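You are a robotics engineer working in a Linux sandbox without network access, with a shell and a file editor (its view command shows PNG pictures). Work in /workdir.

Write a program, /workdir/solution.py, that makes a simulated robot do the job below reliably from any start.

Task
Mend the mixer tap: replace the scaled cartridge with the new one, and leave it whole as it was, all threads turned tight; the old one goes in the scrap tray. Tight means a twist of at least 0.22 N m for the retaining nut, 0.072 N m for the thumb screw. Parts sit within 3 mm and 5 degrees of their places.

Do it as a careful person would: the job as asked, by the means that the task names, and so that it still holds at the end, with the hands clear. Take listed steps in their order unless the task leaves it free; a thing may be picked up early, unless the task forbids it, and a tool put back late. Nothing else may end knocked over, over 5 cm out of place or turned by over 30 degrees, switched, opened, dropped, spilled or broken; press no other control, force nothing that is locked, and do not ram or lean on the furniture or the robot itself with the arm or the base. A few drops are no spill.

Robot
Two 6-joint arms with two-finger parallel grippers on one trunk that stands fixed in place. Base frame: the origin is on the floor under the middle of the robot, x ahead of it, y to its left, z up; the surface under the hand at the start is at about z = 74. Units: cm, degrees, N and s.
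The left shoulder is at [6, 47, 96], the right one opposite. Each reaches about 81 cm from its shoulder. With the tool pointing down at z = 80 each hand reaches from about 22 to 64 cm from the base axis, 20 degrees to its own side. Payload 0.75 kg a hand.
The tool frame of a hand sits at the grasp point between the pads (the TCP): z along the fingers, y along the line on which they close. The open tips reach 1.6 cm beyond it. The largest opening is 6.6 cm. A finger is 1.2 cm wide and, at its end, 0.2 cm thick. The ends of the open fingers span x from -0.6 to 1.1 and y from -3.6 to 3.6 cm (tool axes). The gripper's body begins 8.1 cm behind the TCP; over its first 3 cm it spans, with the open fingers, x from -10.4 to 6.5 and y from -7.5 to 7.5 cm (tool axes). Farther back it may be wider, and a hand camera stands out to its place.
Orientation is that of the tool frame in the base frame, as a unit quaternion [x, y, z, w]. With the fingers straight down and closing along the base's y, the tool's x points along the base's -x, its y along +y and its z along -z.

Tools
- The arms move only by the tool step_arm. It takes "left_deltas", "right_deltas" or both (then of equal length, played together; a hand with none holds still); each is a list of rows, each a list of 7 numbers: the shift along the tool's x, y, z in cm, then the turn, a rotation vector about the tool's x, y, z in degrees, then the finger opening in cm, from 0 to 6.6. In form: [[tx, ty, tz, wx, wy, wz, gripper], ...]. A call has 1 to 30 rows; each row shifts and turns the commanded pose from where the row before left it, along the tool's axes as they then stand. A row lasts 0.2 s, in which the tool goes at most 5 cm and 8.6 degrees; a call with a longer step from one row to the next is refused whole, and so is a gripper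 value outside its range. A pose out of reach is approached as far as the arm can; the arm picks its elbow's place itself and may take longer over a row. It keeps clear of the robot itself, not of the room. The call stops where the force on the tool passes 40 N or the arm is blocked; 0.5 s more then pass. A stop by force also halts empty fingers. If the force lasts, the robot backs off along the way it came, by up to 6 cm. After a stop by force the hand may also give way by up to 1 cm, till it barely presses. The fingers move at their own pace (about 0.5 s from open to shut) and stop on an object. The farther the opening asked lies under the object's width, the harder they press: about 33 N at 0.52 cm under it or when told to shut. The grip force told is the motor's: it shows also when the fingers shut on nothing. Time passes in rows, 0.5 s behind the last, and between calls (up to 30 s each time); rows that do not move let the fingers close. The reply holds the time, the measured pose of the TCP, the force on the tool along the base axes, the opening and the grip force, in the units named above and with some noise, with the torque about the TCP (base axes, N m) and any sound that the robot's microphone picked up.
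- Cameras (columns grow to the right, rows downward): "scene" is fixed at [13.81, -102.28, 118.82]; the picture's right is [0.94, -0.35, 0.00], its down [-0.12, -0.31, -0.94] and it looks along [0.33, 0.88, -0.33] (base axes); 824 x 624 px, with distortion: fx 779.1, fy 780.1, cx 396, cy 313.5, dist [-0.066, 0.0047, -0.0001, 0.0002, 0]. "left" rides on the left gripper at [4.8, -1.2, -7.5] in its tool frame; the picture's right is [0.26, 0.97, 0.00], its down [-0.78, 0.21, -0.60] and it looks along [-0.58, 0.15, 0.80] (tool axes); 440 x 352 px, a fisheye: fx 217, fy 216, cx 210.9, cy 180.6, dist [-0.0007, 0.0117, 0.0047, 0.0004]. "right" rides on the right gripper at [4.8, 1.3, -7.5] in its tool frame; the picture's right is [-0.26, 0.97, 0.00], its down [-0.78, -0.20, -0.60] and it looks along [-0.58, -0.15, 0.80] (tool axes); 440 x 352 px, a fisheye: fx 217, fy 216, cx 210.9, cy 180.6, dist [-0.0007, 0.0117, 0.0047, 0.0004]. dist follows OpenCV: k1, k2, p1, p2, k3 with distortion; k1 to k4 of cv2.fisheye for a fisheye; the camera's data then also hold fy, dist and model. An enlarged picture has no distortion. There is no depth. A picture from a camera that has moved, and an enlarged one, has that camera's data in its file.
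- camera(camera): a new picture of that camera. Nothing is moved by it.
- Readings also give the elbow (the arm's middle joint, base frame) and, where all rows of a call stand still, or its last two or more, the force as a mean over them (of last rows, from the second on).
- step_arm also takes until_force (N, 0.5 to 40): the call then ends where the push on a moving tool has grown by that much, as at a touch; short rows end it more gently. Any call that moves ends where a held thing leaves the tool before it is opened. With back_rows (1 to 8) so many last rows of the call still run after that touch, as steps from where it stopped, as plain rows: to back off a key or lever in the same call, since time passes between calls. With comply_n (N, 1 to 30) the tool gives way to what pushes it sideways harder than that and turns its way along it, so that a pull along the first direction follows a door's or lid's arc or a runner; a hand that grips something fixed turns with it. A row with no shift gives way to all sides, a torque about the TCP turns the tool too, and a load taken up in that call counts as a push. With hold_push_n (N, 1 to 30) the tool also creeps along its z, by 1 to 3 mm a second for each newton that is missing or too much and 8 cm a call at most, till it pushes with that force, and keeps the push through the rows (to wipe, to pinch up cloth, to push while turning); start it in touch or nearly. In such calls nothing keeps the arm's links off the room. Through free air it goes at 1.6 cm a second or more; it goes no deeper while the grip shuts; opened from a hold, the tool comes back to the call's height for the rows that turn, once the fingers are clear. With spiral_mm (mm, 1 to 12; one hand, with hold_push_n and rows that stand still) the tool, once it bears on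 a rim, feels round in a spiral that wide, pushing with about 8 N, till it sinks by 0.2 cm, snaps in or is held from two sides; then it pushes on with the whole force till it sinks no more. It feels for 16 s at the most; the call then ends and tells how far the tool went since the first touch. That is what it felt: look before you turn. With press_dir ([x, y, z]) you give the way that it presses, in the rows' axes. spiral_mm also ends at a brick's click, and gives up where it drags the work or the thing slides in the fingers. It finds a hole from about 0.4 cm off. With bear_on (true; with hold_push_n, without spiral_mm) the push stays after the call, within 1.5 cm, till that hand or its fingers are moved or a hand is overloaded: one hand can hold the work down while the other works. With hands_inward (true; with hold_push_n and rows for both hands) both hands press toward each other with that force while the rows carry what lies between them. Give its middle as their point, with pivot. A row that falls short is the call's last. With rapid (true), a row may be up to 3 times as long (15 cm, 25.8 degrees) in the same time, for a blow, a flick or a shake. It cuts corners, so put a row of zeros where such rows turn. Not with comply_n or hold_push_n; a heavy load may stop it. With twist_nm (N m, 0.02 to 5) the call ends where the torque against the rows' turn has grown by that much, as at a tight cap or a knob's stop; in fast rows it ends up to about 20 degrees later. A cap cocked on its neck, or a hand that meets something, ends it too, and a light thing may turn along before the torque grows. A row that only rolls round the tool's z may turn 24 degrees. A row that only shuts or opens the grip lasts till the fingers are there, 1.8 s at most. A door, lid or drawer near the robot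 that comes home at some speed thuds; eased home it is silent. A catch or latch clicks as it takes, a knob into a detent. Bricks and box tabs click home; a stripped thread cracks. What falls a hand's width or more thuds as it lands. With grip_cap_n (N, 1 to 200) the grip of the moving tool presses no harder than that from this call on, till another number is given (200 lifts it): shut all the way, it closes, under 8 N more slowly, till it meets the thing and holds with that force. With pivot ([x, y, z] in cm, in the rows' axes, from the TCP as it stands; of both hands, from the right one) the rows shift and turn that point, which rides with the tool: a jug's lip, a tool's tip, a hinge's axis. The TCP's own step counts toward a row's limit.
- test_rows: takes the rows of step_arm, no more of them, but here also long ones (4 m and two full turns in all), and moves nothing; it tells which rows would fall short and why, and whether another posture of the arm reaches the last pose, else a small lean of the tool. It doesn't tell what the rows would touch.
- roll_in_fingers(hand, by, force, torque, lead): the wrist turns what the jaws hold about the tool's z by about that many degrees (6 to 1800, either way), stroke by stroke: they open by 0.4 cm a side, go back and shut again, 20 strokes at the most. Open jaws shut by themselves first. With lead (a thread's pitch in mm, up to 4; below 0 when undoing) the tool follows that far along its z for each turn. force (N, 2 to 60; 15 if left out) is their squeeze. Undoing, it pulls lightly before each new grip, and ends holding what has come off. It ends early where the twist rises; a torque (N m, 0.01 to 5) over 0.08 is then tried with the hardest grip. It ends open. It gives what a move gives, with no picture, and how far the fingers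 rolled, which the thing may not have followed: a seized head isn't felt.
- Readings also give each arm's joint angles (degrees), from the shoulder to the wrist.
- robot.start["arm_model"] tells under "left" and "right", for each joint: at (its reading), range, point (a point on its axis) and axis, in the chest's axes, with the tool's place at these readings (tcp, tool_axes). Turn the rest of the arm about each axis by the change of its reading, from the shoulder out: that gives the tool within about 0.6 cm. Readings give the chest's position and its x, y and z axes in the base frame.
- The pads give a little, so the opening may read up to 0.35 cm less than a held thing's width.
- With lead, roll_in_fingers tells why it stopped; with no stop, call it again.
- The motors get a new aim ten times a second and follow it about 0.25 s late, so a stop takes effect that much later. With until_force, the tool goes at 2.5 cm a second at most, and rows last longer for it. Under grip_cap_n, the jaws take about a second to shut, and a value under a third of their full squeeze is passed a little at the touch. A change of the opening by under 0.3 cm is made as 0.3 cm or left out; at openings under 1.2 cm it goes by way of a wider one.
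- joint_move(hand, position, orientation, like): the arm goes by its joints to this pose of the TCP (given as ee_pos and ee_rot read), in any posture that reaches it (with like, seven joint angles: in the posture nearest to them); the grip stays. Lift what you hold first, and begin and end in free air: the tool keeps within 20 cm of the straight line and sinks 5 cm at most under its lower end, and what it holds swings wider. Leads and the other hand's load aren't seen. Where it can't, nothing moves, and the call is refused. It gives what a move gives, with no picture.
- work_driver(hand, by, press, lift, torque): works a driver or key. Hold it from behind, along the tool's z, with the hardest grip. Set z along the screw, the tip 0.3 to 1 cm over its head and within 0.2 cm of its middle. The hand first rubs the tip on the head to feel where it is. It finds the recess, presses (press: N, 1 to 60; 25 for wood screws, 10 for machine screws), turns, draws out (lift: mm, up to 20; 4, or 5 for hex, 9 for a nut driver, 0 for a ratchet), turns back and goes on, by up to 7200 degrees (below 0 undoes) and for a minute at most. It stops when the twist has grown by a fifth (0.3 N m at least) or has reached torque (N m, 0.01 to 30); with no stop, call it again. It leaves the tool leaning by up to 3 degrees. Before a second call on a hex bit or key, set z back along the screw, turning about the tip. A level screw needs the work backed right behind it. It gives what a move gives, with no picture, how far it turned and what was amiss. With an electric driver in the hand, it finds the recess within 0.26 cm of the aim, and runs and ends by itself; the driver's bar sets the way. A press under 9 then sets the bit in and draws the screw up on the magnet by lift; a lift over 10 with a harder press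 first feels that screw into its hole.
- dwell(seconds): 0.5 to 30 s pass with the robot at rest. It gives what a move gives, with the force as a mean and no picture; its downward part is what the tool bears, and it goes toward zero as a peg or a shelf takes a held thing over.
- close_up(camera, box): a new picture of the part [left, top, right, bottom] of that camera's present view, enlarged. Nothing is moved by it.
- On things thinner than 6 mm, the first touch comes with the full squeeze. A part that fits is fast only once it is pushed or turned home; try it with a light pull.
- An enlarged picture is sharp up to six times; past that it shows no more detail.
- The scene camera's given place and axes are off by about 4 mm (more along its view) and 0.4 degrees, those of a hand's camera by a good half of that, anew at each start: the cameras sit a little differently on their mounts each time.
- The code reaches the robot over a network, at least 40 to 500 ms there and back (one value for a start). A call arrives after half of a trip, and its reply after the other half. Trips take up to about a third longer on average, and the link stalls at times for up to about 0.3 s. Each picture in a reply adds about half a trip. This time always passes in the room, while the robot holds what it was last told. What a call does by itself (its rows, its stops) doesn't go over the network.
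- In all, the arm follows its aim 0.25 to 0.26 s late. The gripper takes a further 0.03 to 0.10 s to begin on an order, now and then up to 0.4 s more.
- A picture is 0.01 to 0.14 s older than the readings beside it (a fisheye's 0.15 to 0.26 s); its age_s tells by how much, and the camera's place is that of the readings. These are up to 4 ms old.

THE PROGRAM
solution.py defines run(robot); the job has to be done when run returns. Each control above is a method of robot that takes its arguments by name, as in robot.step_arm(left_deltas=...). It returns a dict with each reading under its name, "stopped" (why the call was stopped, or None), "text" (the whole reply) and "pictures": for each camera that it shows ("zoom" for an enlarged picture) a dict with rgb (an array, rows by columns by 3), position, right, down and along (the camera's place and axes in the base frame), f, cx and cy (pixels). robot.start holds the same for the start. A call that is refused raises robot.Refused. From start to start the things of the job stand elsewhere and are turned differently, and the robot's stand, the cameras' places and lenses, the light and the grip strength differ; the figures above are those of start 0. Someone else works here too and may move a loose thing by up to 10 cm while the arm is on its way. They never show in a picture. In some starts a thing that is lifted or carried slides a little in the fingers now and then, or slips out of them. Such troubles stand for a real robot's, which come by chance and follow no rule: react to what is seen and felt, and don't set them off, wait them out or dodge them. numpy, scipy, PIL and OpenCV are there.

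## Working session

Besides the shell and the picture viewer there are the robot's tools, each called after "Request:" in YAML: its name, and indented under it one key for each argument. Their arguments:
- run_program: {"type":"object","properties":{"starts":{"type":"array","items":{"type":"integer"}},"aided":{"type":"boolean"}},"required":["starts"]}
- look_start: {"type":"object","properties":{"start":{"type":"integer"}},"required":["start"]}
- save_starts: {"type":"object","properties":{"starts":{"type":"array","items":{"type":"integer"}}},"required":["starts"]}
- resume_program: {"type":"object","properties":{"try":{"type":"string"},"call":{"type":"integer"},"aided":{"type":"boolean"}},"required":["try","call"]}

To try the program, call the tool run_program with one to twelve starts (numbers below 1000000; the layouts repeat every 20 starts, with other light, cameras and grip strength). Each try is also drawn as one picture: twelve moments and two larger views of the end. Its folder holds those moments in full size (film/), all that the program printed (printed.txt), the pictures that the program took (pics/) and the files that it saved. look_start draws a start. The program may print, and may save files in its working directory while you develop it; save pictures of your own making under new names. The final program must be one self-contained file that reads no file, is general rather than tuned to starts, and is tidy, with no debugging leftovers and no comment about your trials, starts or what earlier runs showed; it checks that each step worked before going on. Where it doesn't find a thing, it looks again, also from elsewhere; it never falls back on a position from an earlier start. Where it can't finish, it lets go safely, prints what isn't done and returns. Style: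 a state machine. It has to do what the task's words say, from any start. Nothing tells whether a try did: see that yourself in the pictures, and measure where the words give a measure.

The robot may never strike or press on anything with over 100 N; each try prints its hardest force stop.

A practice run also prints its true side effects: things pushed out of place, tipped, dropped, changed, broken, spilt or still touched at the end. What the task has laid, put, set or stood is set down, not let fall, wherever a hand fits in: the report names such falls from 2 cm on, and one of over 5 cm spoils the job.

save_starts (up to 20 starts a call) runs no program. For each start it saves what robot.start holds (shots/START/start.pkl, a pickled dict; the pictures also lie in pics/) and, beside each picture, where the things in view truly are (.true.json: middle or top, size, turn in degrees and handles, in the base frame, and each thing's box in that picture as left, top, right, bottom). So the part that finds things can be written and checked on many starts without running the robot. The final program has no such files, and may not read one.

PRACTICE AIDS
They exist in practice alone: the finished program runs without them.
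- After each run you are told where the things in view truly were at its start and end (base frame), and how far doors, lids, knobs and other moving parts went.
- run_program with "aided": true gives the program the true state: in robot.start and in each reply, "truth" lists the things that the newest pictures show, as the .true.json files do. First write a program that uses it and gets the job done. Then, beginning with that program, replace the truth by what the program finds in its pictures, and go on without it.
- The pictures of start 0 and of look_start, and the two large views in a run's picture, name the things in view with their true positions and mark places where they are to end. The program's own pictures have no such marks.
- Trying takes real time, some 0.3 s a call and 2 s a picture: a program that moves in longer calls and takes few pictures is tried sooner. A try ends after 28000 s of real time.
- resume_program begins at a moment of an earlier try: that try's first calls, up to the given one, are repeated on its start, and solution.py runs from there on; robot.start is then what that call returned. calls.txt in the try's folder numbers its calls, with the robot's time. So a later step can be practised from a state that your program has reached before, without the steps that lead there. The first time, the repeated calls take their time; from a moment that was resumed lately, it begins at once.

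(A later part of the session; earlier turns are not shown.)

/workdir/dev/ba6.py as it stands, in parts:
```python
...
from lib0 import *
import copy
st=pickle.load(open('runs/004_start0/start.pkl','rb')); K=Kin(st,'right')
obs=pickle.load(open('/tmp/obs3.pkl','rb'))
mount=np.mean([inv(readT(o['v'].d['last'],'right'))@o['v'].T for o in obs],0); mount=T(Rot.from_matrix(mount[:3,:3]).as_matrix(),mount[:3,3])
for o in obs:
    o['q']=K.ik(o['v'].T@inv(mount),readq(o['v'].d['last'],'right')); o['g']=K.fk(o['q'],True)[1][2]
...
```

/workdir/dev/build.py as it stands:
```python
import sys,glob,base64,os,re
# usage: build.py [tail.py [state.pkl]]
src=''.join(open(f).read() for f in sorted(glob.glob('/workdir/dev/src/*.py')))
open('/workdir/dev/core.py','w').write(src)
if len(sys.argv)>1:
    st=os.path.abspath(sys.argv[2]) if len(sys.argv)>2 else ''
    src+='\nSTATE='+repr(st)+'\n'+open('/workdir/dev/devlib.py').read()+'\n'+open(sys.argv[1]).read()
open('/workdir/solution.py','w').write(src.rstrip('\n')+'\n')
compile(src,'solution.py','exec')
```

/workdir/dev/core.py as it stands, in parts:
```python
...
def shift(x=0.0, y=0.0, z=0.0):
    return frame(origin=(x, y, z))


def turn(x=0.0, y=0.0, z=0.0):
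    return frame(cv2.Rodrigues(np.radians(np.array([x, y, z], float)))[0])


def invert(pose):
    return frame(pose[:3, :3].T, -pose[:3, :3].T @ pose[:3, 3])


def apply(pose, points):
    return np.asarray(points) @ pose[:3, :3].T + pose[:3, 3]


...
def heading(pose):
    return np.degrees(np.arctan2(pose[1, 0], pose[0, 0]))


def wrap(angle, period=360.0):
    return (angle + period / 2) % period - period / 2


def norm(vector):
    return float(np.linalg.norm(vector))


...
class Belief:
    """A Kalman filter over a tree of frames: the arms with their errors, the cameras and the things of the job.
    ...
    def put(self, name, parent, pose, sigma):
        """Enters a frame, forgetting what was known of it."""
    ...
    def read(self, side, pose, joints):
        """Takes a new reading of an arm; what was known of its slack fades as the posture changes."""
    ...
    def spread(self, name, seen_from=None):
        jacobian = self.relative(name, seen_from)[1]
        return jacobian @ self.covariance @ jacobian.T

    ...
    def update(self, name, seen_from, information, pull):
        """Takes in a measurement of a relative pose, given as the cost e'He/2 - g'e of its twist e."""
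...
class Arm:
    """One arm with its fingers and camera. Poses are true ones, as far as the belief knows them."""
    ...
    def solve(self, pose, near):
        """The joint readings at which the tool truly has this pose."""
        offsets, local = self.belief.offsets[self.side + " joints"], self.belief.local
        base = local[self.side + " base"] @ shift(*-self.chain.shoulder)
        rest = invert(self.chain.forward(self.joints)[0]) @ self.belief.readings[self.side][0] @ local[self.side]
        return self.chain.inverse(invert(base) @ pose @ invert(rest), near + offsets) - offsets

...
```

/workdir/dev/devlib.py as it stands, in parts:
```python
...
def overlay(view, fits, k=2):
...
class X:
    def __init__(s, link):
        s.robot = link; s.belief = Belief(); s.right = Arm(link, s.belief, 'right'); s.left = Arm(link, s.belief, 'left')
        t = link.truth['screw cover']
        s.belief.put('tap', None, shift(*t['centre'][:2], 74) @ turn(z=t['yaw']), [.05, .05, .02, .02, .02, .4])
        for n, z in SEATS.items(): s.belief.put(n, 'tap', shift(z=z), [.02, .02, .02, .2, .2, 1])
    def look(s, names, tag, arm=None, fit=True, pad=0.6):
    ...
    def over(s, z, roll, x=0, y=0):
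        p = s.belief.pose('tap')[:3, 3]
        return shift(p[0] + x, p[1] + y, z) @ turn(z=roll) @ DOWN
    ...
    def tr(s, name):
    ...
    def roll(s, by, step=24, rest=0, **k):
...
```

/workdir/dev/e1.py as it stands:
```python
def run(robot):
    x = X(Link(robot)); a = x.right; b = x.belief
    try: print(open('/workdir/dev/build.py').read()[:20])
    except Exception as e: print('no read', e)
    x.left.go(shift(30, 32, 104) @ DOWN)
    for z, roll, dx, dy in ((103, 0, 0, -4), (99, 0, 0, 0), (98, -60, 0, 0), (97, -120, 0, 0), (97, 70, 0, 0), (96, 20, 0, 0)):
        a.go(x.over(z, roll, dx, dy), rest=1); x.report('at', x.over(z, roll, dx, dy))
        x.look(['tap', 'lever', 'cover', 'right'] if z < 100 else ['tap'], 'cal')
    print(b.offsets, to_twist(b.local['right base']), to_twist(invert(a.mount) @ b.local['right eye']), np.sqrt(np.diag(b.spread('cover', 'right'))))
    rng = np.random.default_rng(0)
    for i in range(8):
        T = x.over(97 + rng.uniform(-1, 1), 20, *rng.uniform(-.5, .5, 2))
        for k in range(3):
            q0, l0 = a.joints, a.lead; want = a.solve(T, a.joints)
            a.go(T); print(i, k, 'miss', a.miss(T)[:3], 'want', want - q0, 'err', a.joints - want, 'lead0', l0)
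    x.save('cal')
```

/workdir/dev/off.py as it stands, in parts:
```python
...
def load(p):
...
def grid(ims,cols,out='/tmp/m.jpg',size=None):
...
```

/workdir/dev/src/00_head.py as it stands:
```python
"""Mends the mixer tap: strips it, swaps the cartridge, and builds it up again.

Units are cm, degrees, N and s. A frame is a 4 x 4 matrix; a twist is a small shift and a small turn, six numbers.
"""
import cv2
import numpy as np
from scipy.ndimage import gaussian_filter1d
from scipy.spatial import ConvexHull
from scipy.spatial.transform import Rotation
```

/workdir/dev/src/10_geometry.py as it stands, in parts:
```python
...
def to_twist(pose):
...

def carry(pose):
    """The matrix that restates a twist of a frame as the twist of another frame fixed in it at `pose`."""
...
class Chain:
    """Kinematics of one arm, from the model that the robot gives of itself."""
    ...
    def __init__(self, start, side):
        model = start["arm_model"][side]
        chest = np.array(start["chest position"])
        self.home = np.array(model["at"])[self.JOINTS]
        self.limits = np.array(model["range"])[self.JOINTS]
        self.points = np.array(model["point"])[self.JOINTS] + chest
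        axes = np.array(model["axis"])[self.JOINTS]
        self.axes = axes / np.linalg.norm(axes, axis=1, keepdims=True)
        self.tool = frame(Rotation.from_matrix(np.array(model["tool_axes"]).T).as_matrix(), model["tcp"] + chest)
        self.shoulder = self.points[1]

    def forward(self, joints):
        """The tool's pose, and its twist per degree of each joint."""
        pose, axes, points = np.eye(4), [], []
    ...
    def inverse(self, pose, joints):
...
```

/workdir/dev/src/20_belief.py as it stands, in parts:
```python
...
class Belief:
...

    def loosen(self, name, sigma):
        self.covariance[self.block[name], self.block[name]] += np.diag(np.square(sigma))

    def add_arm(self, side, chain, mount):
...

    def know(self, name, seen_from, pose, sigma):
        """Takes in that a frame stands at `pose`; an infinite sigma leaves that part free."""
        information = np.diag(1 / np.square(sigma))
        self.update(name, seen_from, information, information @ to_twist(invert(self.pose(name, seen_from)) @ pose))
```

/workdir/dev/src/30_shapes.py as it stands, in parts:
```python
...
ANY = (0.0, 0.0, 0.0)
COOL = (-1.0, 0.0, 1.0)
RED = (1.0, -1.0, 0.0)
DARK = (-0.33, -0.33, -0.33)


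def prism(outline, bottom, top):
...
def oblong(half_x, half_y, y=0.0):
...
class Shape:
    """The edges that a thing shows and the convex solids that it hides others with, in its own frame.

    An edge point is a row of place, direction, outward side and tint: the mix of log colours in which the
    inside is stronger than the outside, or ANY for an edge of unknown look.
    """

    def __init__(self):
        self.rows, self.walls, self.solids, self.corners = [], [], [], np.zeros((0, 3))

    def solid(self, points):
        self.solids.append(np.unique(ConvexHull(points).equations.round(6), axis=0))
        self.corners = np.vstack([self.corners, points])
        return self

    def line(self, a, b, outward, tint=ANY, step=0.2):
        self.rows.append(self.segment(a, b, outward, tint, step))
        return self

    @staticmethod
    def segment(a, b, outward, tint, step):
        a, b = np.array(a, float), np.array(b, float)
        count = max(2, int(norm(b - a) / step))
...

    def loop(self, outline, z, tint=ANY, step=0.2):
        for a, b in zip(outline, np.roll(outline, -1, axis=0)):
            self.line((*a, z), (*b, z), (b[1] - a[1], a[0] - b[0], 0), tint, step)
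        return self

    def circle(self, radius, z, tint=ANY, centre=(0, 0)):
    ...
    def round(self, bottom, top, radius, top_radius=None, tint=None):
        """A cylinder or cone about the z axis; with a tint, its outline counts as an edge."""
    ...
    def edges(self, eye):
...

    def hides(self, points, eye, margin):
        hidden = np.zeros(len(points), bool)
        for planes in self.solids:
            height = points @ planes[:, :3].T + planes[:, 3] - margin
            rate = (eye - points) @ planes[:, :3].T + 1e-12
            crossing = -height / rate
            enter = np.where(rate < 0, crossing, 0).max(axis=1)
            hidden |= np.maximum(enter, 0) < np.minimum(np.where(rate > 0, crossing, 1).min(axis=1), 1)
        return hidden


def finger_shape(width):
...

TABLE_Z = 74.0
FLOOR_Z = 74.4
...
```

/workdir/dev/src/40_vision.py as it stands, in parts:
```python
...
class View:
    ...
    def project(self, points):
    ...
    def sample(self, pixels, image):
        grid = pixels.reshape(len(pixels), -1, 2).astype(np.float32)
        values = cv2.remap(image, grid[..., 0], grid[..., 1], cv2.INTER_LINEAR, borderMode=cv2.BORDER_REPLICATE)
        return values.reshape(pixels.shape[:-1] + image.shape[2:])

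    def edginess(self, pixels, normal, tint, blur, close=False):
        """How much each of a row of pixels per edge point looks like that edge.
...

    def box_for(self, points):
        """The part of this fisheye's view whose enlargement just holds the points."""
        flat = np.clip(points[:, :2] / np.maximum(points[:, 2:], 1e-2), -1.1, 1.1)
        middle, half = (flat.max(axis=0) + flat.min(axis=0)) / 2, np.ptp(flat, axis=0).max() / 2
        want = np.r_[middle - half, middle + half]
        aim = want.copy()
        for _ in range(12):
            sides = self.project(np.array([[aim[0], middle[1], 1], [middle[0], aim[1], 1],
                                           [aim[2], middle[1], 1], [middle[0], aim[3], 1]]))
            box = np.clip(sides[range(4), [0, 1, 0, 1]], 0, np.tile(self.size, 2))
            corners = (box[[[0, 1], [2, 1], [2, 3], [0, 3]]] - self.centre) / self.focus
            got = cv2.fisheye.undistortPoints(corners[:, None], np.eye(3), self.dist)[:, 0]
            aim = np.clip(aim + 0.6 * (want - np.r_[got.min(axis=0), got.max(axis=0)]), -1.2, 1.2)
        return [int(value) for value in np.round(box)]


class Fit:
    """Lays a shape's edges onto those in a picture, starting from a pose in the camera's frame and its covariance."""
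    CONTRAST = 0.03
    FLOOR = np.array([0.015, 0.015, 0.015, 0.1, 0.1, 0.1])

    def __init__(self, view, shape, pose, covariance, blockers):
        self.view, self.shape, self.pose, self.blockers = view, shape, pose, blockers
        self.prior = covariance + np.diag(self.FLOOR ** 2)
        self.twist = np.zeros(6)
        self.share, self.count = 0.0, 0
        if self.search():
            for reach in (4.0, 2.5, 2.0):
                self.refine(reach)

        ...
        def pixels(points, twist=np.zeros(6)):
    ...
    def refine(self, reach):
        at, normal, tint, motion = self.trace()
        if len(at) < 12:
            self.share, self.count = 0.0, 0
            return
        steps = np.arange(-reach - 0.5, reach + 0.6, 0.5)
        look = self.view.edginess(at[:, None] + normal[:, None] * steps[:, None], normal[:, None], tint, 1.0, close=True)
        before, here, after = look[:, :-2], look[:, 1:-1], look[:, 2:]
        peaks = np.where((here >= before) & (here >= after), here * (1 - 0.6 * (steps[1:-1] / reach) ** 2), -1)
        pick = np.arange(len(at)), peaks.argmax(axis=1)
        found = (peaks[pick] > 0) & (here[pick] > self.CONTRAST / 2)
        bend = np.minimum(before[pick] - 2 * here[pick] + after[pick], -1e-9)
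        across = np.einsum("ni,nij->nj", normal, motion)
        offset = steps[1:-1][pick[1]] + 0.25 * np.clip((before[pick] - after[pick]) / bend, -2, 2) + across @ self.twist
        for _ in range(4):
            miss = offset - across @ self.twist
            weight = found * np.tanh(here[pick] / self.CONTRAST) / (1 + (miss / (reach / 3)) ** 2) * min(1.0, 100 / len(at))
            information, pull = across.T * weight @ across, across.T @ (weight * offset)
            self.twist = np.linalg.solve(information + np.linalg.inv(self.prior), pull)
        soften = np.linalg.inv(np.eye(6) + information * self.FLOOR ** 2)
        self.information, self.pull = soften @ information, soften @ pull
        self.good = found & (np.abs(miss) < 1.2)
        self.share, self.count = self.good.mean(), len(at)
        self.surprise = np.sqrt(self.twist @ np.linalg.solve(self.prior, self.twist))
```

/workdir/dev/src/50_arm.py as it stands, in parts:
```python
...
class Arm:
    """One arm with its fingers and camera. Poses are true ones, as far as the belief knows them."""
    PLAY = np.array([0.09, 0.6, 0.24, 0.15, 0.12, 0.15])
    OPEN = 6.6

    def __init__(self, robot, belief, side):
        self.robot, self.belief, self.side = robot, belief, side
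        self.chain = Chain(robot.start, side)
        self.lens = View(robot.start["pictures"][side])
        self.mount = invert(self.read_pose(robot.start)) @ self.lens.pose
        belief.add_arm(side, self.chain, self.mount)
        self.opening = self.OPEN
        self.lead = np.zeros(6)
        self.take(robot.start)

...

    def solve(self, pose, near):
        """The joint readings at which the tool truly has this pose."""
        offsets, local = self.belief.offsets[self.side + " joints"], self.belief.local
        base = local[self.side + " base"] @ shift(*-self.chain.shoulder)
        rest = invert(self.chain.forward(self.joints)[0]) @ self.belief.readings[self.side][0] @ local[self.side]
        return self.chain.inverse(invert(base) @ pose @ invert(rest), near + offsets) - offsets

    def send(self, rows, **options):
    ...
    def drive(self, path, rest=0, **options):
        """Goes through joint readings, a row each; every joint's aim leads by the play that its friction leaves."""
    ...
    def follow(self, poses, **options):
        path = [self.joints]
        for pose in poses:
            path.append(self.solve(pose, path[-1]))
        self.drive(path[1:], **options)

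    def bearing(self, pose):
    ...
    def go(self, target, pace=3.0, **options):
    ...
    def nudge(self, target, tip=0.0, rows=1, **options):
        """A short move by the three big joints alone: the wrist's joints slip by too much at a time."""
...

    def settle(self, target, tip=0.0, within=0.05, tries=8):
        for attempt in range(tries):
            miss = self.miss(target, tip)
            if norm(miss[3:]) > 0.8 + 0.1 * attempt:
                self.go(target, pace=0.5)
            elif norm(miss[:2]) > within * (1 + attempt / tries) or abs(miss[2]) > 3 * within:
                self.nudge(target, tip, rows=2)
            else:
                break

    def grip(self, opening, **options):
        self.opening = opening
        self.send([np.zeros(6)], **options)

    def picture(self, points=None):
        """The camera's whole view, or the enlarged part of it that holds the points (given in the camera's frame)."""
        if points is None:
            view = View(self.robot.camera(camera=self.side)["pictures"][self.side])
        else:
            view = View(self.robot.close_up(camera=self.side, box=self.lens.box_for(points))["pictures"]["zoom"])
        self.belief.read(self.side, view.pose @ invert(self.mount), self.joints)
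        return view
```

View /tmp/m.jpg

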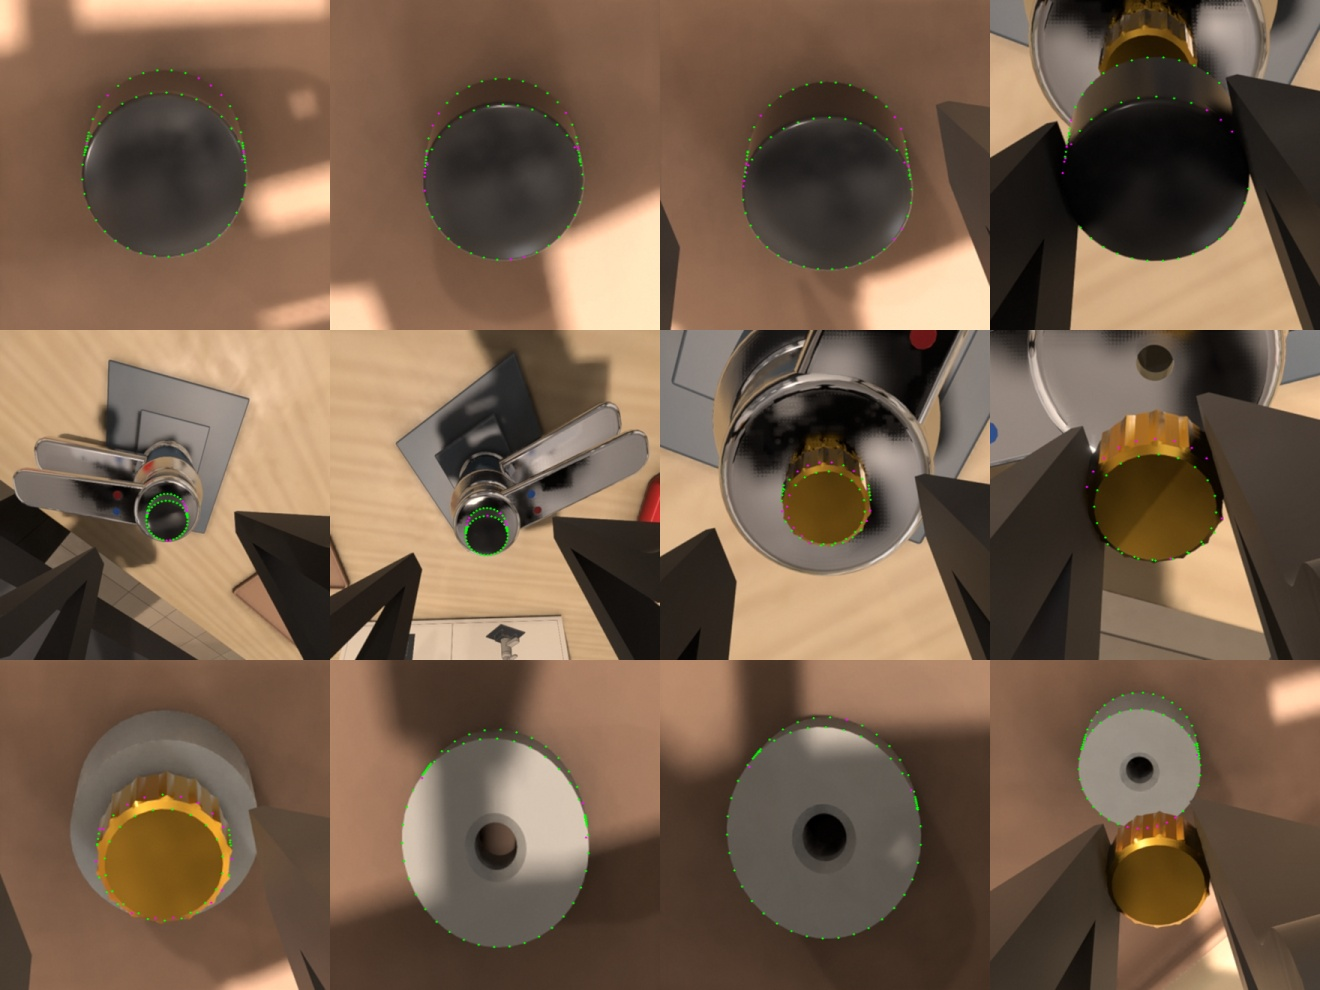

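```bash
cd /workdir; cp -r dev/src dev/src_v1; python3 - <<'EOF'
p='dev/src/30_shapes.py'; s=open(p).read()
s=s.replace('''DARK = (-0.33, -0.33, -0.33)
''','''BRASS = (0.5, 0.5, -1.0)
BROWN = (0.0, -1.5, 1.5)
DARK = (-0.33, -0.33, -0.33)
''')
s=s.replace('''    inside is stronger than the outside, or ANY for an edge of unknown look.
    """

    def __init__(self):
        self.rows, self.walls, self.solids, self.corners = [], [], [], np.zeros((0, 3))

    def solid(self, points):
        self.solids.append(np.unique(ConvexHull(points).equations.round(6), axis=0))
        self.corners = np.vstack([self.corners, points])
        return self
''','''    inside is stronger than the outside, or ANY for an edge of unknown look. The thing looks the same after a
    turn by `period` degrees (0: after any turn), and is told from what it stands on by its marked edges.
    """

    def __init__(self, period=0):
        self.period = period
        self.rows, self.marks, self.walls, self.solids, self.corners = [], [], [], [], np.zeros((0, 3))

    def solid(self, points):
        self.solids.append(np.unique(ConvexHull(points).equations.round(6), axis=0))
        self.corners = np.vstack([self.corners, points])
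        return self

    def mark(self, tint, last=1):
        """Marks the edges that were added last."""
        self.marks += [np.c_[rows[:, :9], np.tile(tint, (len(rows), 1))] for rows in self.rows[-last:]]
        return self
''')
s=s.replace('''    def loop(self, outline, z, tint=ANY, step=0.2):
        for a, b in zip(outline, np.roll(outline, -1, axis=0)):
            self.line((*a, z), (*b, z), (b[1] - a[1], a[0] - b[0], 0), tint, step)
        return self
''','''    def loop(self, outline, z, tint=ANY, step=0.2, corner=0.0):
        for a, b in zip(np.array(outline), np.roll(outline, -1, axis=0)):
            x, y = along = (b - a) / norm(b - a)
            self.line((*(a + corner * along), z), (*(b - corner * along), z), (y, -x, 0), tint, step)
        return self
''')
i=s.index('TABLE_Z = 74.0')
s=s[:i]+'''def lever_shape():
    shape = Shape(360).round(0, 2.2, 2.05, 1.97).solid([(x, y, z + rise) for x in (-1.1, 1.1) for z in (1.4, 1.95)
                                                        for y, rise in ((-1.5, 0), (-8.7, 0.75))])
    shape.circle(1.97, 2.2).line((1.15, -2.4, 2), (1.04, -6.5, 2.4), (1, 0, 0)).line((-1.15, -2.4, 2), (-1.04, -6.5, 2.4), (-1, 0, 0))
    return shape.mark(COOL, 3).circle(0.28, 2.27).circle(0.225, 2.15, COOL, (0.5, -3.07)).circle(0.225, 2.15, RED, (-0.5, -3.07))


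def cartridge_shape(tint, mark):
    shape = Shape(180).round(0, 3.35, 1.75, tint=tint).circle(1.75, 3.35).mark(mark).circle(1.75, 0.05, tint)
    shape.round(3.35, 4.72, 1.2, tint=ANY).circle(1.2, 3.5).circle(1.2, 4.72)
    shape.solid(prism(oblong(0.5, 0.5), 4.7, 6.6)).loop(oblong(0.5, 0.5), 6.6, ANY, 0.1)
    for side in (-1, 1):
        shape.solid(prism([(side * x, y) for x in (1.65, 2.0) for y in (-0.38, 0.38)], 2.7, 3.45))
        shape.line((side * 2.0, -0.38, 3.45), (side * 2.0, 0.38, 3.45), (side, 0, 0), tint, 0.08).mark(mark)
        for y in (-0.38, 0.38):
            shape.line((side * 1.78, y, 3.45), (side * 2.0, y, 3.45), (0, np.sign(y), 0), tint, 0.05)
    return shape


TABLE_Z = 74.0
FLOOR = 0.4

SHAPES = {
    "tap": Shape(90).loop(oblong(7.98, 7.48), 0.37, COOL, 0.3).mark(COOL, 4).solid(prism(oblong(4.7, 3.7), 0.4, 4.2))
    .round(4, 12.4, 2.6).solid(prism(oblong(1.7, 5.8, -5.8), 6, 10.5)),
    "neck": Shape().round(0, 0.9, 2.0).circle(2.6, 0).circle(2.0, 0.9, BRASS),
    "tray": Shape(90).loop(oblong(12.95, 12.95), 1.2, ANY, 0.5, 2.0).mark(BROWN, 4),
    "holder": Shape().round(0, 1.2, 1.2, tint=COOL).circle(1.2, 1.2).mark(COOL).circle(1.2, 0, COOL),
    "scrap": Shape(180).loop(oblong(7.5, 6), 2.9, RED, 0.3, 1.5).mark(RED, 4),
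    "cover": Shape().round(0, 1.28, 1.2, 1.17, ANY).circle(1.17, 1.28).mark(COOL).circle(1.2, 0),
    "screw": Shape().round(0, 0.77, 0.79, tint=BRASS).circle(0.79, 0.77, BRASS).mark(BRASS).circle(0.69, 0.9),
    "lever": lever_shape(),
    "dome": Shape().round(0, 1.65, 2.6).round(1.65, 2.52, 2.6, 2.1).circle(2.6, 1.65).circle(2.1, 2.52).mark(COOL).circle(1.3, 2.7),
    "nut": Shape().round(0, 1.6, 2.29).circle(2.29, 1.6, BRASS).mark(BRASS).circle(1.25, 1.6, np.negative(BRASS)).mark(np.negative(BRASS)),
    "old": cartridge_shape(ANY, DARK),
    "new": cartridge_shape(COOL, COOL),
}
'''
open(p,'w').write(s)

p='dev/src/40_vision.py'; s=open(p).read()
s=s.replace('''    def box_for(self, points):''','''    def candidates(self, shape, ground, reach, headings, blockers, count=3):
        """The likeliest poses of a shape within `reach` of the origin of the frame `ground`, standing on its xy plane."""
        marks = np.vstack(shape.marks)
        marks = marks[::max(1, len(marks) // 40)]
        step = float(np.clip(np.abs(marks[:, :2]).max() / 8, 0.15, 0.8))
        shades = np.log(cv2.GaussianBlur(self.light, (0, 0), 1.0))
        for other, pose in blockers:
            shades[self.covered(other, pose)] = np.nan
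        shades[[0, -1]] = shades[:, [0, -1]] = np.nan
        spots = np.stack(np.meshgrid(*[np.arange(-reach, reach, step)] * 2, [0.0]), axis=-1).reshape(-1, 3)
        spots = spots[np.linalg.norm(spots, axis=1) < reach]
        scores = []
        for angle in headings:
            inner, outer = (self.sample(self.project(apply(ground, spots + apply(turn(z=angle), points)[:, None])), shades)
                            for points in (marks[:, :3] - step * marks[:, 6:9], marks[:, :3] + step * marks[:, 6:9]))
            scores.append(np.nan_to_num(np.tanh(np.sum((inner - outer) * marks[:, None, 9:], axis=-1) / 0.2)).mean(axis=0))
        scores, poses = np.array(scores), []
        for _ in range(count):
            angle, spot = np.unravel_index(scores.argmax(), scores.shape)
            if scores[angle, spot] > 0.2:
                poses.append(shift(*spots[spot]) @ turn(z=headings[angle]))
            scores[:, np.linalg.norm(spots - spots[spot], axis=1) < 6 * step] = 0
        return poses

    def covered(self, shape, pose):
        """Which pixels a shape covers."""
        small = np.stack(np.meshgrid(*(np.arange(0, size, 4.0) for size in self.size)), axis=-1)
        flat = ((small - self.centre) / self.focus).reshape(-1, 2)
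        angle = np.linalg.norm(flat, axis=1, keepdims=True) + 1e-9
        rays = np.c_[flat / angle * np.sin(angle), np.cos(angle)] if self.fisheye else np.c_[flat, np.ones(len(flat))]
        mask = shape.hides(apply(invert(pose), 30 * rays), invert(pose)[:3, 3], 0.2).reshape(small.shape[:2])
        return cv2.resize(mask.astype(np.uint8), tuple(self.size), interpolation=cv2.INTER_NEAREST) > 0

    def box_for(self, points):''')
s=s.replace('''        grid = pixels.reshape(len(pixels), -1, 2).astype(np.float32)
        values = cv2.remap(image, grid[..., 0], grid[..., 1], cv2.INTER_LINEAR, borderMode=cv2.BORDER_REPLICATE)
        return values.reshape(pixels.shape[:-1] + image.shape[2:])
''','''        grid = pixels.reshape(len(pixels), -1, 2).astype(np.float32)
        values = [cv2.remap(image, part[..., 0], part[..., 1], cv2.INTER_LINEAR, borderMode=cv2.BORDER_REPLICATE)
                  for part in np.array_split(grid, 1 + grid.shape[1] // 30000, axis=1)]
        return np.hstack(values).reshape(pixels.shape[:-1] + image.shape[2:])
''')
s=s.replace('''    FLOOR = np.array([0.015, 0.015, 0.015, 0.1, 0.1, 0.1])
''','''    BIAS = np.array([0.015, 0.015, 0.03, 0.3, 0.3, 0.1])
''')
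s=s.replace('''        self.prior = covariance + np.diag(self.FLOOR ** 2)
''','''        ray = np.r_[0.004 * invert(pose)[:3, 3], 0, 0, 0]
        self.bias = np.diag(self.BIAS ** 2) + np.outer(ray, ray)
        self.prior = covariance + self.bias
''')
s=s.replace("np.eye(6) + information * self.FLOOR ** 2","np.eye(6) + information @ self.bias")
s=s.rstrip('\n')+'''

    def evidence(self, covariance):
        """The log likelihood of this fit, if the pose that it started from was as unsure as `covariance`."""
        mixed = np.eye(6) + self.information @ covariance
        return (self.pull @ covariance @ np.linalg.solve(mixed, self.pull) - np.linalg.slogdet(mixed)[1]) / 2
'''
open(p,'w').write(s)
EOF
python3 dev/build.py
cat > /tmp/a.py <<'EOF'
exec(open('/workdir/dev/off.py').read())
import json
ims=[]
for s in range(20):
    st=pickle.load(open(f'/workdir/shots/{s}/start.pkl','rb'))
    class R: start=st
    b=Belief(); a=Arm(R,b,'right'); v=a.lens; tr={t['name']:t for t in json.load(open(f'/workdir/shots/{s}/pics/000_right.true.json'))['things']}
    out=[s]; fits=[]; bl=[(finger_shape(6.6),b.pose('right','right eye'))]
    for n,c,reach,key in (('tap',(40,-10),30,'screw cover'),('tray',(40,-45),25,'new cartridge'),('scrap',(40,20),22,'scrap tray')):
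        t0=time.time(); G=shift(*c,74); sh=SHAPES[n]
        cs=v.candidates(sh,invert(b.pose('right eye'))@G,reach,np.arange(0,sh.period,7.5),bl)
        best=None
        for i,P in enumerate(cs[:2]):
          for k in ((0,90) if n=='tap' else (0,)):
            b.put(n,None,G@P@turn(z=k),[1,1,.02,.05,.05,5]); f=Fit(v,sh,b.pose(n,'right eye'),b.spread(n,'right eye'),bl)
            if best is None or f.share>best[0].share: best=f,G@P@turn(z=k),i
        if best is None: out.append((n,None)); continue
        f,P,i=best; b.put(n,None,P,[3,3,.02,.05,.05,5]); 
        if f.share>.6: b.update(n,'right eye',f.information,f.pull)
        M=b.pose(n); fits.append(f); t=tr.get(key); 
        tc=np.array(t['centre'][:2]) if t else np.nan
        if n=='tray' and t: tc=tc-apply(turn(z=t['yaw']),[8,8,0])[:2]
        out.append(f"{n} i{i}/{len(cs)} sh{f.share:.2f} n{f.count} d{M[:2,3]-tc} y{wrap(heading(M)-(t['yaw'] if t else 0),90):.0f} {time.time()-t0:.1f}s |")
    print(*out); ims.append(overlay(v,fits,1))
grid(ims[:8],4,size=400)
EOF
python3 /tmp/a.py
```

```text
0 tap i0/3 sh0.81 n165 d[ 1.11 -2.26] y-4 3.5s | ('tray', None) scrap i0/3 sh0.91 n140 d[ 2.64 -4.77] y1 2.2s |
1 tap i1/3 sh0.79 n155 d[ 1.15 -8.39] y-1 2.8s | ('tray', None) scrap i0/3 sh0.81 n140 d[ 1.37 -3.72] y4 2.2s |
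2 tap i0/3 sh0.93 n162 d[-0.36 -1.68] y0 2.8s | ('tray', None) scrap i0/3 sh1.00 n140 d[-2.42 -5.44] y-0 2.1s |
3 tap i0/3 sh0.90 n145 d[ 0.   -1.59] y-0 2.8s | ('tray', None) scrap i0/3 sh0.90 n129 d[ 0.86 -3.23] y0 2.4s |
4 tap i0/3 sh0.79 n173 d[2.37 0.51] y1 2.9s | ('tray', None) scrap i1/3 sh0.65 n140 d[4.9  2.65] y-2 2.5s |
5 tap i0/3 sh1.00 n124 d[0.88 0.15] y-3 3.5s | ('tray', None) scrap i1/3 sh0.61 n140 d[ 1.64 -2.55] y-3 2.7s |
6 tap i0/3 sh0.82 n186 d[ 2.09 -1.35] y-0 4.0s | ('tray', None) scrap i0/3 sh0.97 n140 d[ 2.03 -5.09] y1 2.9s |
7 tap i1/3 sh1.00 n109 d[-1.02 -0.68] y-1 2.8s | ('tray', None) scrap i0/3 sh0.87 n140 d[-2.87 -4.49] y-2 2.2s |
8 tap i0/3 sh0.86 n139 d[ 0.45 -0.19] y1 3.2s | ('tray', None) scrap i0/3 sh0.64 n140 d[ 0.04 -2.16] y2 2.8s |
9 tap i0/3 sh0.80 n152 d[0.2  1.21] y-3 3.3s | ('tray', None) scrap i0/3 sh0.69 n49 d[ 2.24 -0.08] y-2 2.7s |
10 tap i0/3 sh0.83 n149 d[0.38 1.35] y-1 3.5s | ('tray', None) scrap i0/3 sh0.88 n140 d[ 0.66 -3.01] y2 2.6s |
11 tap i1/3 sh0.67 n187 d[ 1.5  -4.32] y0 3.9s | tray i0/2 sh0.47 n118 d[-8.05 20.85] y9 2.1s | scrap i0/3 sh0.75 n108 d[ 1.99 -7.22] y2 2.9s |
12 tap i1/3 sh0.98 n127 d[ 0.32 -0.8 ] y1 3.1s | ('tray', None) scrap i0/1 sh0.26 n139 d[  3.5 -16.6] y26 2.4s |
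13 tap i0/3 sh0.82 n150 d[-0.22 -0.22] y1 3.3s | ('tray', None) scrap i1/3 sh0.97 n140 d[0.22 1.86] y1 2.7s |
14 tap i0/3 sh0.87 n148 d[0.54 0.81] y-1 3.5s | ('tray', None) scrap i0/3 sh0.78 n140 d[ 0.39 -1.23] y0 2.5s |
15 tap i0/3 sh0.80 n186 d[ 0.16 -1.84] y0 3.5s | tray i0/2 sh0.49 n129 d[-12.36  23.89] y-16 2.0s | scrap i0/3 sh0.99 n140 d[-1.79 -5.59] y-1 2.0s |
16 tap i0/3 sh0.71 n189 d[0.01 1.45] y-2 3.3s | ('tray', None) scrap i0/3 sh0.69 n140 d[1.56 2.78] y-4 2.4s |
17 tap i0/3 sh0.84 n161 d[-0.01  0.07] y-0 3.2s | ('tray', None) scrap i1/3 sh0.89 n140 d[-1.22 -2.26] y4 1.7s |
18 tap i0/3 sh0.80 n187 d[-0.86  1.68] y-1 2.5s | ('tray', None) scrap i0/3 sh0.62 n107 d[-0.1   3.21] y-3 2.0s |
19 tap i0/3 sh0.86 n160 d[-0.72  1.74] y3 2.2s | ('tray', None) scrap i1/3 sh0.66 n140 d[-0.69  9.63] y0 1.6s |
```

```bash
cd /workdir; sed -i 's/^BROWN = .*/BROWN = (1.5, -2.3, 0.5)/' dev/src/30_shapes.py; python3 dev/build.py; sed -i "s/(('tap',(40,-10),30,'screw cover'),('tray',(40,-45),25,'new cartridge'),('scrap',(40,20),22,'scrap tray'))/(('tap',(40,-10),20,'screw cover'),('tray',(40,-45),20,'new cartridge'))/; s/grid(ims\[:8\],4,size=400)/grid([ims[i] for i in (0,1,4,11,12,16)],3,size=440)/" /tmp/a.py; python3 /tmp/a.py | cut -d'|' -f2 | paste - - 
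```

```text
 tray i0/1 sh0.99 n130 d[-1.33  0.03] y-3 0.9s 	 tray i0/1 sh0.95 n121 d[-1.47  1.44] y-3 0.8s 
 tray i0/3 sh1.00 n135 d[-0.17  0.  ] y-0 1.1s 	 tray i0/3 sh0.99 n133 d[-0.04  0.78] y-1 1.2s 
 tray i0/2 sh0.74 n148 d[-0.53  1.4 ] y-3 1.5s 	 tray i0/3 sh0.93 n161 d[-1.45  0.77] y-2 1.4s 
 tray i0/2 sh0.97 n133 d[0.72 1.55] y-1 1.2s 	 tray i0/3 sh0.96 n152 d[-1.6   0.17] y0 1.2s 
 tray i0/3 sh0.98 n139 d[-1.03  0.82] y-2 1.3s 	 tray i0/3 sh0.94 n153 d[-1.41 -0.28] y-2 1.3s 
 tray i0/3 sh1.00 n130 d[-1.33  0.73] y-1 1.2s 	 tray i1/3 sh0.95 n155 d[ 2.54 -1.89] y-2 1.5s 
 tray i0/3 sh0.97 n159 d[ 0.63 -0.93] y1 1.1s 	 tray i0/3 sh0.86 n130 d[-0.73  1.2 ] y2 1.4s 
 tray i0/3 sh1.00 n146 d[ 0.6  -0.08] y-2 1.2s 	 tray i0/3 sh0.97 n149 d[0.3  0.52] y-0 1.0s 
 tray i0/3 sh1.00 n149 d[-1.58  1.81] y-1 1.2s 	 tray i0/3 sh0.99 n144 d[-0.72  0.17] y-0 1.0s 
 tray i1/3 sh0.95 n149 d[-3.1   1.64] y-2 1.2s 	 tray i1/3 sh0.98 n151 d[0.09 2.29] y2 1.2s 
```

View /tmp/m.jpg

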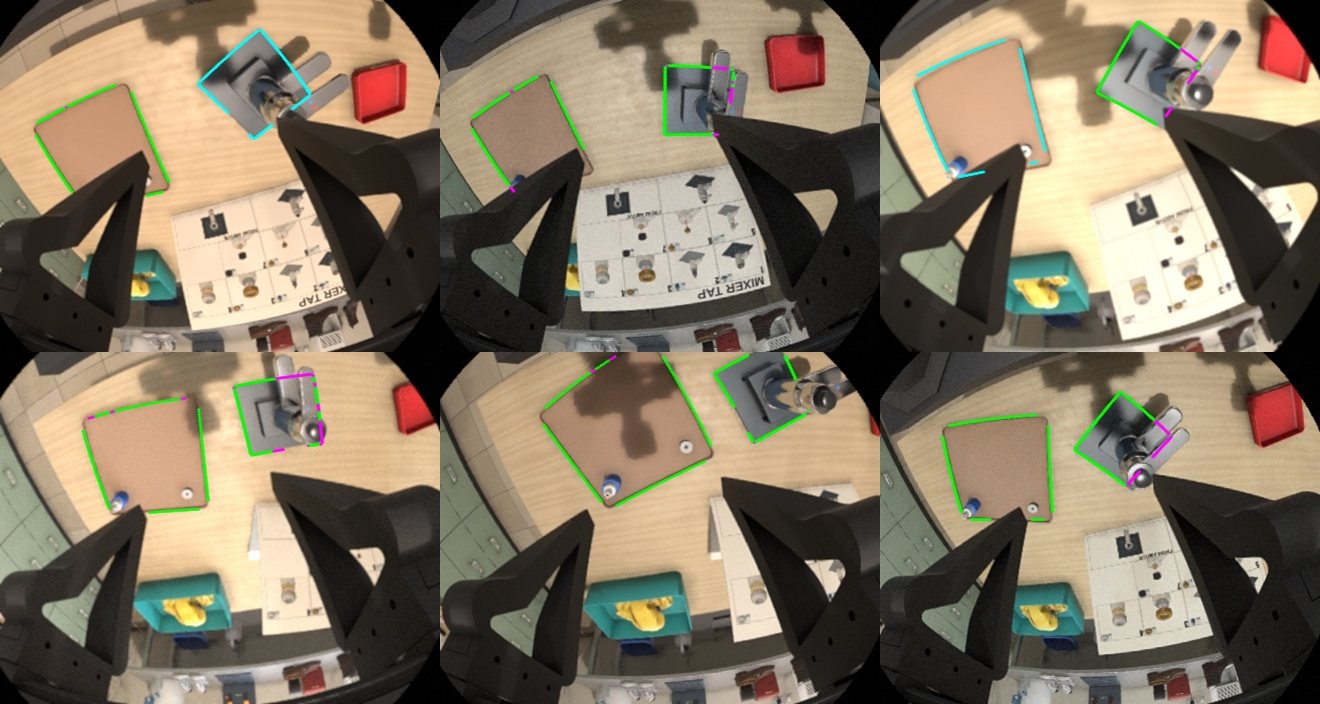

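```bash
cd /workdir; python3 - <<'EOF'
p='dev/src/00_head.py'; s=open(p).read()
s=s.replace('import cv2\n','import copy\nfrom typing import NamedTuple\n\nimport cv2\n').replace('from scipy.ndimage import gaussian_filter1d\n','')
open(p,'w').write(s)

p='dev/src/20_belief.py'; s=open(p).read()
s=s.replace('''    def loosen(self, name, sigma):
        self.covariance[self.block[name], self.block[name]] += np.diag(np.square(sigma))
''','''    def loosen(self, name, doubt):
        """Adds to a frame's uncertainty: six sigmas, or a covariance."""
        self.covariance[self.block[name], self.block[name]] += np.diag(np.square(doubt)) if np.ndim(doubt) == 1 else doubt
''')
s=s.replace('''    def know(self, name, seen_from, pose, sigma):''','''    def snapshot(self):
        return copy.deepcopy(vars(self))

    def restore(self, snapshot):
        vars(self).update(copy.deepcopy(snapshot))

    def know(self, name, seen_from, pose, sigma):''')
open(p,'w').write(s)

p='dev/src/30_shapes.py'; s=open(p).read()
s=s.replace('''    turn by `period` degrees (0: after any turn), and is told from what it stands on by its marked edges.
    """

    def __init__(self, period=0):
        self.period = period
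''','''    turn by `period` degrees (0: after any turn), and is told from what it stands on by its marked edges.
    A `rough` shape is so many times less exact than the others.
    """

    def __init__(self, period=0, rough=1.0):
        self.period, self.rough = period, rough
''')
s=s.replace('''    def hides(self, points, eye, margin):''','''    def distance(self, points):
        return min((points @ planes[:, :3].T + planes[:, 3]).max(axis=1).min() for planes in self.solids)

    def hides(self, points, eye, margin):''')
s=s.replace('''def lever_shape():''','''def hand_points(width):
    """Points on the fingers, the camera and the gripper's body."""
    fingers = finger_shape(width).corners
    between = (fingers.reshape(2, 3, 4, 3)[:, 1:] + fingers.reshape(2, 3, 4, 3)[:, :-1]).reshape(-1, 3) / 2
    body = [(x, y, -8.1) for x in np.linspace(-10.4, 6.5, 7) for y in np.linspace(-7.5, 7.5, 6)]
    return np.vstack([fingers, between, body, prism([(x, y) for x in (3.5, 7) for y in (-3, 0, 3)], -8, -5.8)])


def tray_shape(half_x, half_y, height, period, tint, mark):
    shape = Shape(period, 10).loop(oblong(half_x, half_y), height - 0.2, tint, 0.5, 1.8).mark(mark, 4)
    for side in (-1, 1):
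        shape.solid(prism([(side * x, y) for x in (half_x - 0.4, half_x - 0.1) for y in (-half_y, half_y)], 0, height - 0.2))
        shape.solid(prism([(x, side * y) for y in (half_y - 0.4, half_y - 0.1) for x in (-half_x, half_x)], 0, height - 0.2))
    return shape


def lever_shape():''')
s=s.replace('''.mark(COOL, 4).solid(prism(oblong(4.7, 3.7), 0.4, 4.2))
    .round(4, 12.4, 2.6).solid(''','''.mark(COOL, 4).solid(prism(oblong(7.9, 7.4), 0, 0.3))
    .solid(prism(oblong(4.7, 3.7), 0.4, 4.2)).round(4, 12.3, 2.52).solid(''')
s=s.replace('''Shape(90).loop(oblong(12.95, 12.95), 1.2, ANY, 0.5, 2.0).mark(BROWN, 4)''','tray_shape(13, 13, 1.6, 90, ANY, BROWN)')
s=s.replace('''Shape(180).loop(oblong(7.5, 6), 2.9, RED, 0.3, 1.5).mark(RED, 4)''','tray_shape(7.5, 6, 3, 180, RED, RED)')
open(p,'w').write(s)

p='dev/src/40_vision.py'; s=open(p).read()
s=s.replace('''        self.bias = np.diag(self.BIAS ** 2) + np.outer(ray, ray)
''','''        self.bias = (np.diag(self.BIAS ** 2) + np.outer(ray, ray)) * shape.rough ** 2
''').replace('''        self.share, self.count = 0.0, 0
        if self.search''','''        self.share, self.count, self.surprise = 0.0, 0, 0.0
        if self.search''')
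open(p,'w').write(s)

p='dev/src/50_arm.py'; s=open(p).read()
s=s.replace('''    OPEN = 6.6
''','''    OPEN = 6.6
    SWING = 162.0
''')
s=s.replace('''        self.opening = self.OPEN
        self.lead''','''        self.eye = side + " eye"
        self.opening = self.OPEN
        self.lead''')
s=s.replace('''    def solve(self, pose, near):
        """The joint readings at which the tool truly has this pose."""
        offsets, local = self.belief.offsets[self.side + " joints"], self.belief.local
        base = local[self.side + " base"] @ shift(*-self.chain.shoulder)
        rest = invert(self.chain.forward(self.joints)[0]) @ self.belief.readings[self.side][0] @ local[self.side]
        return self.chain.inverse(invert(base) @ pose @ invert(rest), near + offsets) - offsets
''','''    def in_model(self, pose):
        """A true pose of the tool, as the arm's model has it."""
        base = self.belief.local[self.side + " base"] @ shift(*-self.chain.shoulder)
        rest = invert(self.chain.forward(self.joints)[0]) @ self.belief.readings[self.side][0] @ self.belief.local[self.side]
        return invert(base) @ pose @ invert(rest)

    def solve(self, pose, near):
        """The joint readings at which the tool truly has this pose."""
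        offsets = self.belief.offsets[self.side + " joints"]
        return self.chain.inverse(self.in_model(pose), near + offsets) - offsets

    def lack(self, pose):
        """By how much the arm is too short for a pose."""
        return norm(apply(self.in_model(pose), self.chain.wrist) - self.chain.shoulder) - self.chain.reach

    def feasible(self, pose, tip=0.0):
        """The pose, leaning outward about the point `tip` cm ahead of the TCP as far as the arm's reach asks."""
        pivot, bearing = apply(pose, [0, 0, tip]), np.radians(self.bearing(pose))
        for _ in range(6):
            lean = np.degrees(max(0.0, self.lack(pose)) / (norm(self.chain.wrist) + tip))
            pose = shift(*pivot) @ turn(lean * np.sin(bearing), -lean * np.cos(bearing)) @ shift(*-pivot) @ pose
        return pose
''')
s=s.replace('''            path.append(self.solve(pose, path[-1]))
        self.drive(path[1:], **options)
''','''            last = path[-1]
            joints = self.solve(self.feasible(pose), last)
            step = to_twist(invert(self.chain.forward(last)[0]) @ self.chain.forward(joints)[0])
            count = int(max(norm(step[:3]) / 3.8, norm(step[3:]) / 7.2)) + 1
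            path += [last + (joints - last) * (row + 1) / count for row in range(count)]
        self.drive(path[1:], **options)
''')
i=s.index('    def settle(self')
j=s.index('    def grip(self')
s=s[:i]+'''    def settle(self, target, tip=0.0, within=0.05, tries=8):
        target = self.feasible(target, tip)
        for attempt in range(tries):
            miss = self.miss(target, tip)
            if norm(miss[3:]) > 0.8 + 0.1 * attempt + 4 * (within - 0.05):
                self.go(target, pace=0.5)
            elif norm(miss[:2]) > within * (1 + attempt / tries) or abs(miss[2]) > 2 * within:
                self.nudge(target, tip, rows=2)
            else:
                break

    def creep(self, rise, force, over=None, tip=0.0, step=0.2):
        """Goes up (or down) in short steps until something holds against it with that force, and then eases off.

        With `over`, a pose, it keeps above that. It tells whether it got all the way.
        """
        sign, goal = np.sign(rise), self.pose[2, 3] + rise
        free, lag = 2.0, 0.0
        for _ in range(int(abs(rise) / step) + 12):
            before = self.pose
            if sign * (goal - before[2, 3]) < 0.05:
                return True
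            length = min(step, abs(goal - before[2, 3]) + 0.04)
            base = before if over is None or lag > 0.15 else shift(z=before[2, 3] - over[2, 3]) @ over
            self.nudge(shift(z=sign * length) @ base, tip, rows=2)
            gain, against = sign * (self.pose[2, 3] - before[2, 3]), -sign * self.force[2]
            lag = max(0.0, lag + length - gain)
            if gain > 0.6 * length and against < 6:
                free, lag = max(against, 1.0), 0.0
            elif self.stopped or against > free + force:
                break
        if not self.stopped:
            self.send([np.r_[self.pose[2, :3] * -sign * min(lag, 0.8), 0, 0, 0]])
        return False

    def roll(self, angle, step=24.0, **options):
        """Turns the last joint alone."""
        count = int(np.ceil(abs(angle) / step))
        if count:
            self.send([[0, 0, 0, 0, 0, angle / count]] * count, **options)

'''+s[j:]
open(p,'w').write(s)

p='dev/src/10_geometry.py'; s=open(p).read()
s=s.replace('''        self.shoulder = self.points[1]
''','''        self.shoulder = self.points[1]
        self.wrist = apply(invert(self.tool), self.points[4])
        self.reach = norm(self.points[2] - self.points[1]) + norm(self.points[4] - self.points[2]) - 0.3
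''')
open(p,'w').write(s)
EOF
cat > dev/src/60_sight.py <<'EOF'


# ---------------------------------------------------------------- seeing things

class Sight:
    """Finds things in the hands' pictures, and keeps the belief in step with what these show."""
    STANDING = np.array([1, 1, 0.02, 0.05, 0.05, 1])
    SLIDE = np.array([0.15, 0.05, 0.3, 1.5, 5.0, 3.0])
    PAD = shift(z=1.2)

    def __init__(self, belief):
        self.belief = belief
        self.things = set()

    def enter(self, name, parent, pose, sigma):
        self.belief.put(name, parent, pose, sigma)
        self.things.add(name)

    def blockers(self, arm, name=None):
        shapes = {other: SHAPES[other] for other in self.things} | {arm.side: finger_shape(arm.width)}
        return [(shape, self.belief.pose(other, arm.eye)) for other, shape in shapes.items() if other != name]

    def in_fingers(self, name, sigma):
        """The covariance of a held thing that may have moved by `sigma`, along the tool's axes and about the pads."""
        change = carry(invert(self.PAD) @ self.belief.local[name])
        return change @ np.diag(np.square(sigma)) @ change.T

    def doubt(self, name):
        """How a thing may have moved unseen."""
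        parent = self.belief.parent[name]
        if parent in self.belief.chains:
            return self.in_fingers(name, self.SLIDE)
        return np.diag(np.square([0.3, 0.3, 0, 0, 0, 3] if parent is None else np.zeros(6)))

    def fit(self, arm, view, name, least=0.55):
        """Looks for a thing in a picture near where it is believed to be, and tells how much of it was seen."""
        shape, doubt = (finger_shape(arm.width), np.zeros((6, 6))) if name == arm.side else (SHAPES[name], self.doubt(name))
        pose, spread, blockers = self.belief.pose(name, arm.eye), self.belief.spread(name, arm.eye), self.blockers(arm, name)
        fit = Fit(view, shape, pose, spread, blockers)
        if doubt.any() and (fit.share < 0.9 or fit.surprise > 2.5):
            wide = Fit(view, shape, pose, spread + doubt, blockers)
            fit = wide if wide.share > fit.share + 0.03 else fit
        if fit.share < least or fit.count < 20 or fit.surprise > 6:
            return 0.0
        if fit.evidence(spread + doubt) > fit.evidence(spread) + 2:
            self.belief.loosen(name, doubt)
        self.belief.update(name, arm.eye, fit.information, fit.pull)
        return fit.share

    def look(self, arm, *names, also=()):
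        """Takes a picture that just holds the named things, and tells whether it showed the first of them."""
        points = []
        for name in names:
            pose = self.belief.pose(name, arm.eye)
            shape = finger_shape(arm.width) if name == arm.side else SHAPES[name]
            edges = apply(pose, shape.edges(invert(pose)[:3, 3])[:, :3])
            room = 0.6 + 2 * np.sqrt(np.diag(self.belief.spread(name, arm.eye))[:3].max())
            points += [edges + (room, room, 0), edges - (room, room, 0)]
        view = arm.picture(np.vstack(points))
        return [self.fit(arm, view, name) for name in (*names, *also)][0] > 0

    def candidates(self, arm, view, name, ground, reach):
        """Likely poses of a thing that stands on the xy plane of `ground`, within `reach` of its origin."""
        shape, in_eye = SHAPES[name], invert(self.belief.pose(arm.eye)) @ ground
        headings = np.arange(0, shape.period or 1, 8 if shape.period < 360 else 10) - shape.period / 2
        fingers = [(finger_shape(arm.width), self.belief.pose(arm.side, arm.eye))]
        return [ground @ pose for pose in view.candidates(shape, in_eye, reach, headings, fingers)]

    def sighted(self, arm, name, pose, sigma):
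        """Enters a standing thing that was made out to `sigma` (cm) against the camera, wherever that truly is."""
        self.enter(name, None, pose, self.STANDING * [10, 10, 1, 1, 1, 20])
        self.belief.know(name, arm.eye, self.belief.pose(name, arm.eye), [sigma, sigma, np.inf, np.inf, np.inf, 5])

    def best(self, trials, least):
        """Makes each trial on the belief as it is, and keeps what came of the best one, if that is good enough."""
        before = outcome = self.belief.snapshot(), set(self.things)
        for trial in trials:
            score = trial()
            if score > least:
                least, outcome = score, (self.belief.snapshot(), set(self.things))
            self.belief.restore(before[0])
            self.things = set(before[1])
        self.belief.restore(outcome[0])
        self.things = outcome[1]
        return outcome is not before

    def search(self, arm, view, name, ground, reach):
        """Finds a standing thing anew."""
        def trial(pose):
            self.sighted(arm, name, pose, 0.6)
            return self.fit(arm, view, name)
        return self.best([lambda pose=pose: trial(pose) for pose in self.candidates(arm, view, name, ground, reach)], 0.6)
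EOF
python3 - <<'EOF'
import pickle,numpy as np
exec(open('/workdir/dev/src/00_head.py').read()+open('/workdir/dev/src/10_geometry.py').read())
st=pickle.load(open('/workdir/shots/0/start.pkl','rb'))
c=Chain(st,'right'); print(c.points,c.wrist,c.reach)
EOF
```

```text
[[  6.   -47.01  91.19]
 [  6.   -47.01  96.  ]
 [ 12.15 -41.88 125.52]
 [ 27.52 -29.09 125.74]
 [ 35.21 -22.69 125.85]
 [ 35.09 -22.78 115.37]] [-1.57570852e-02 -4.44578057e-03 -1.99720413e+01] 60.289228766838704
```

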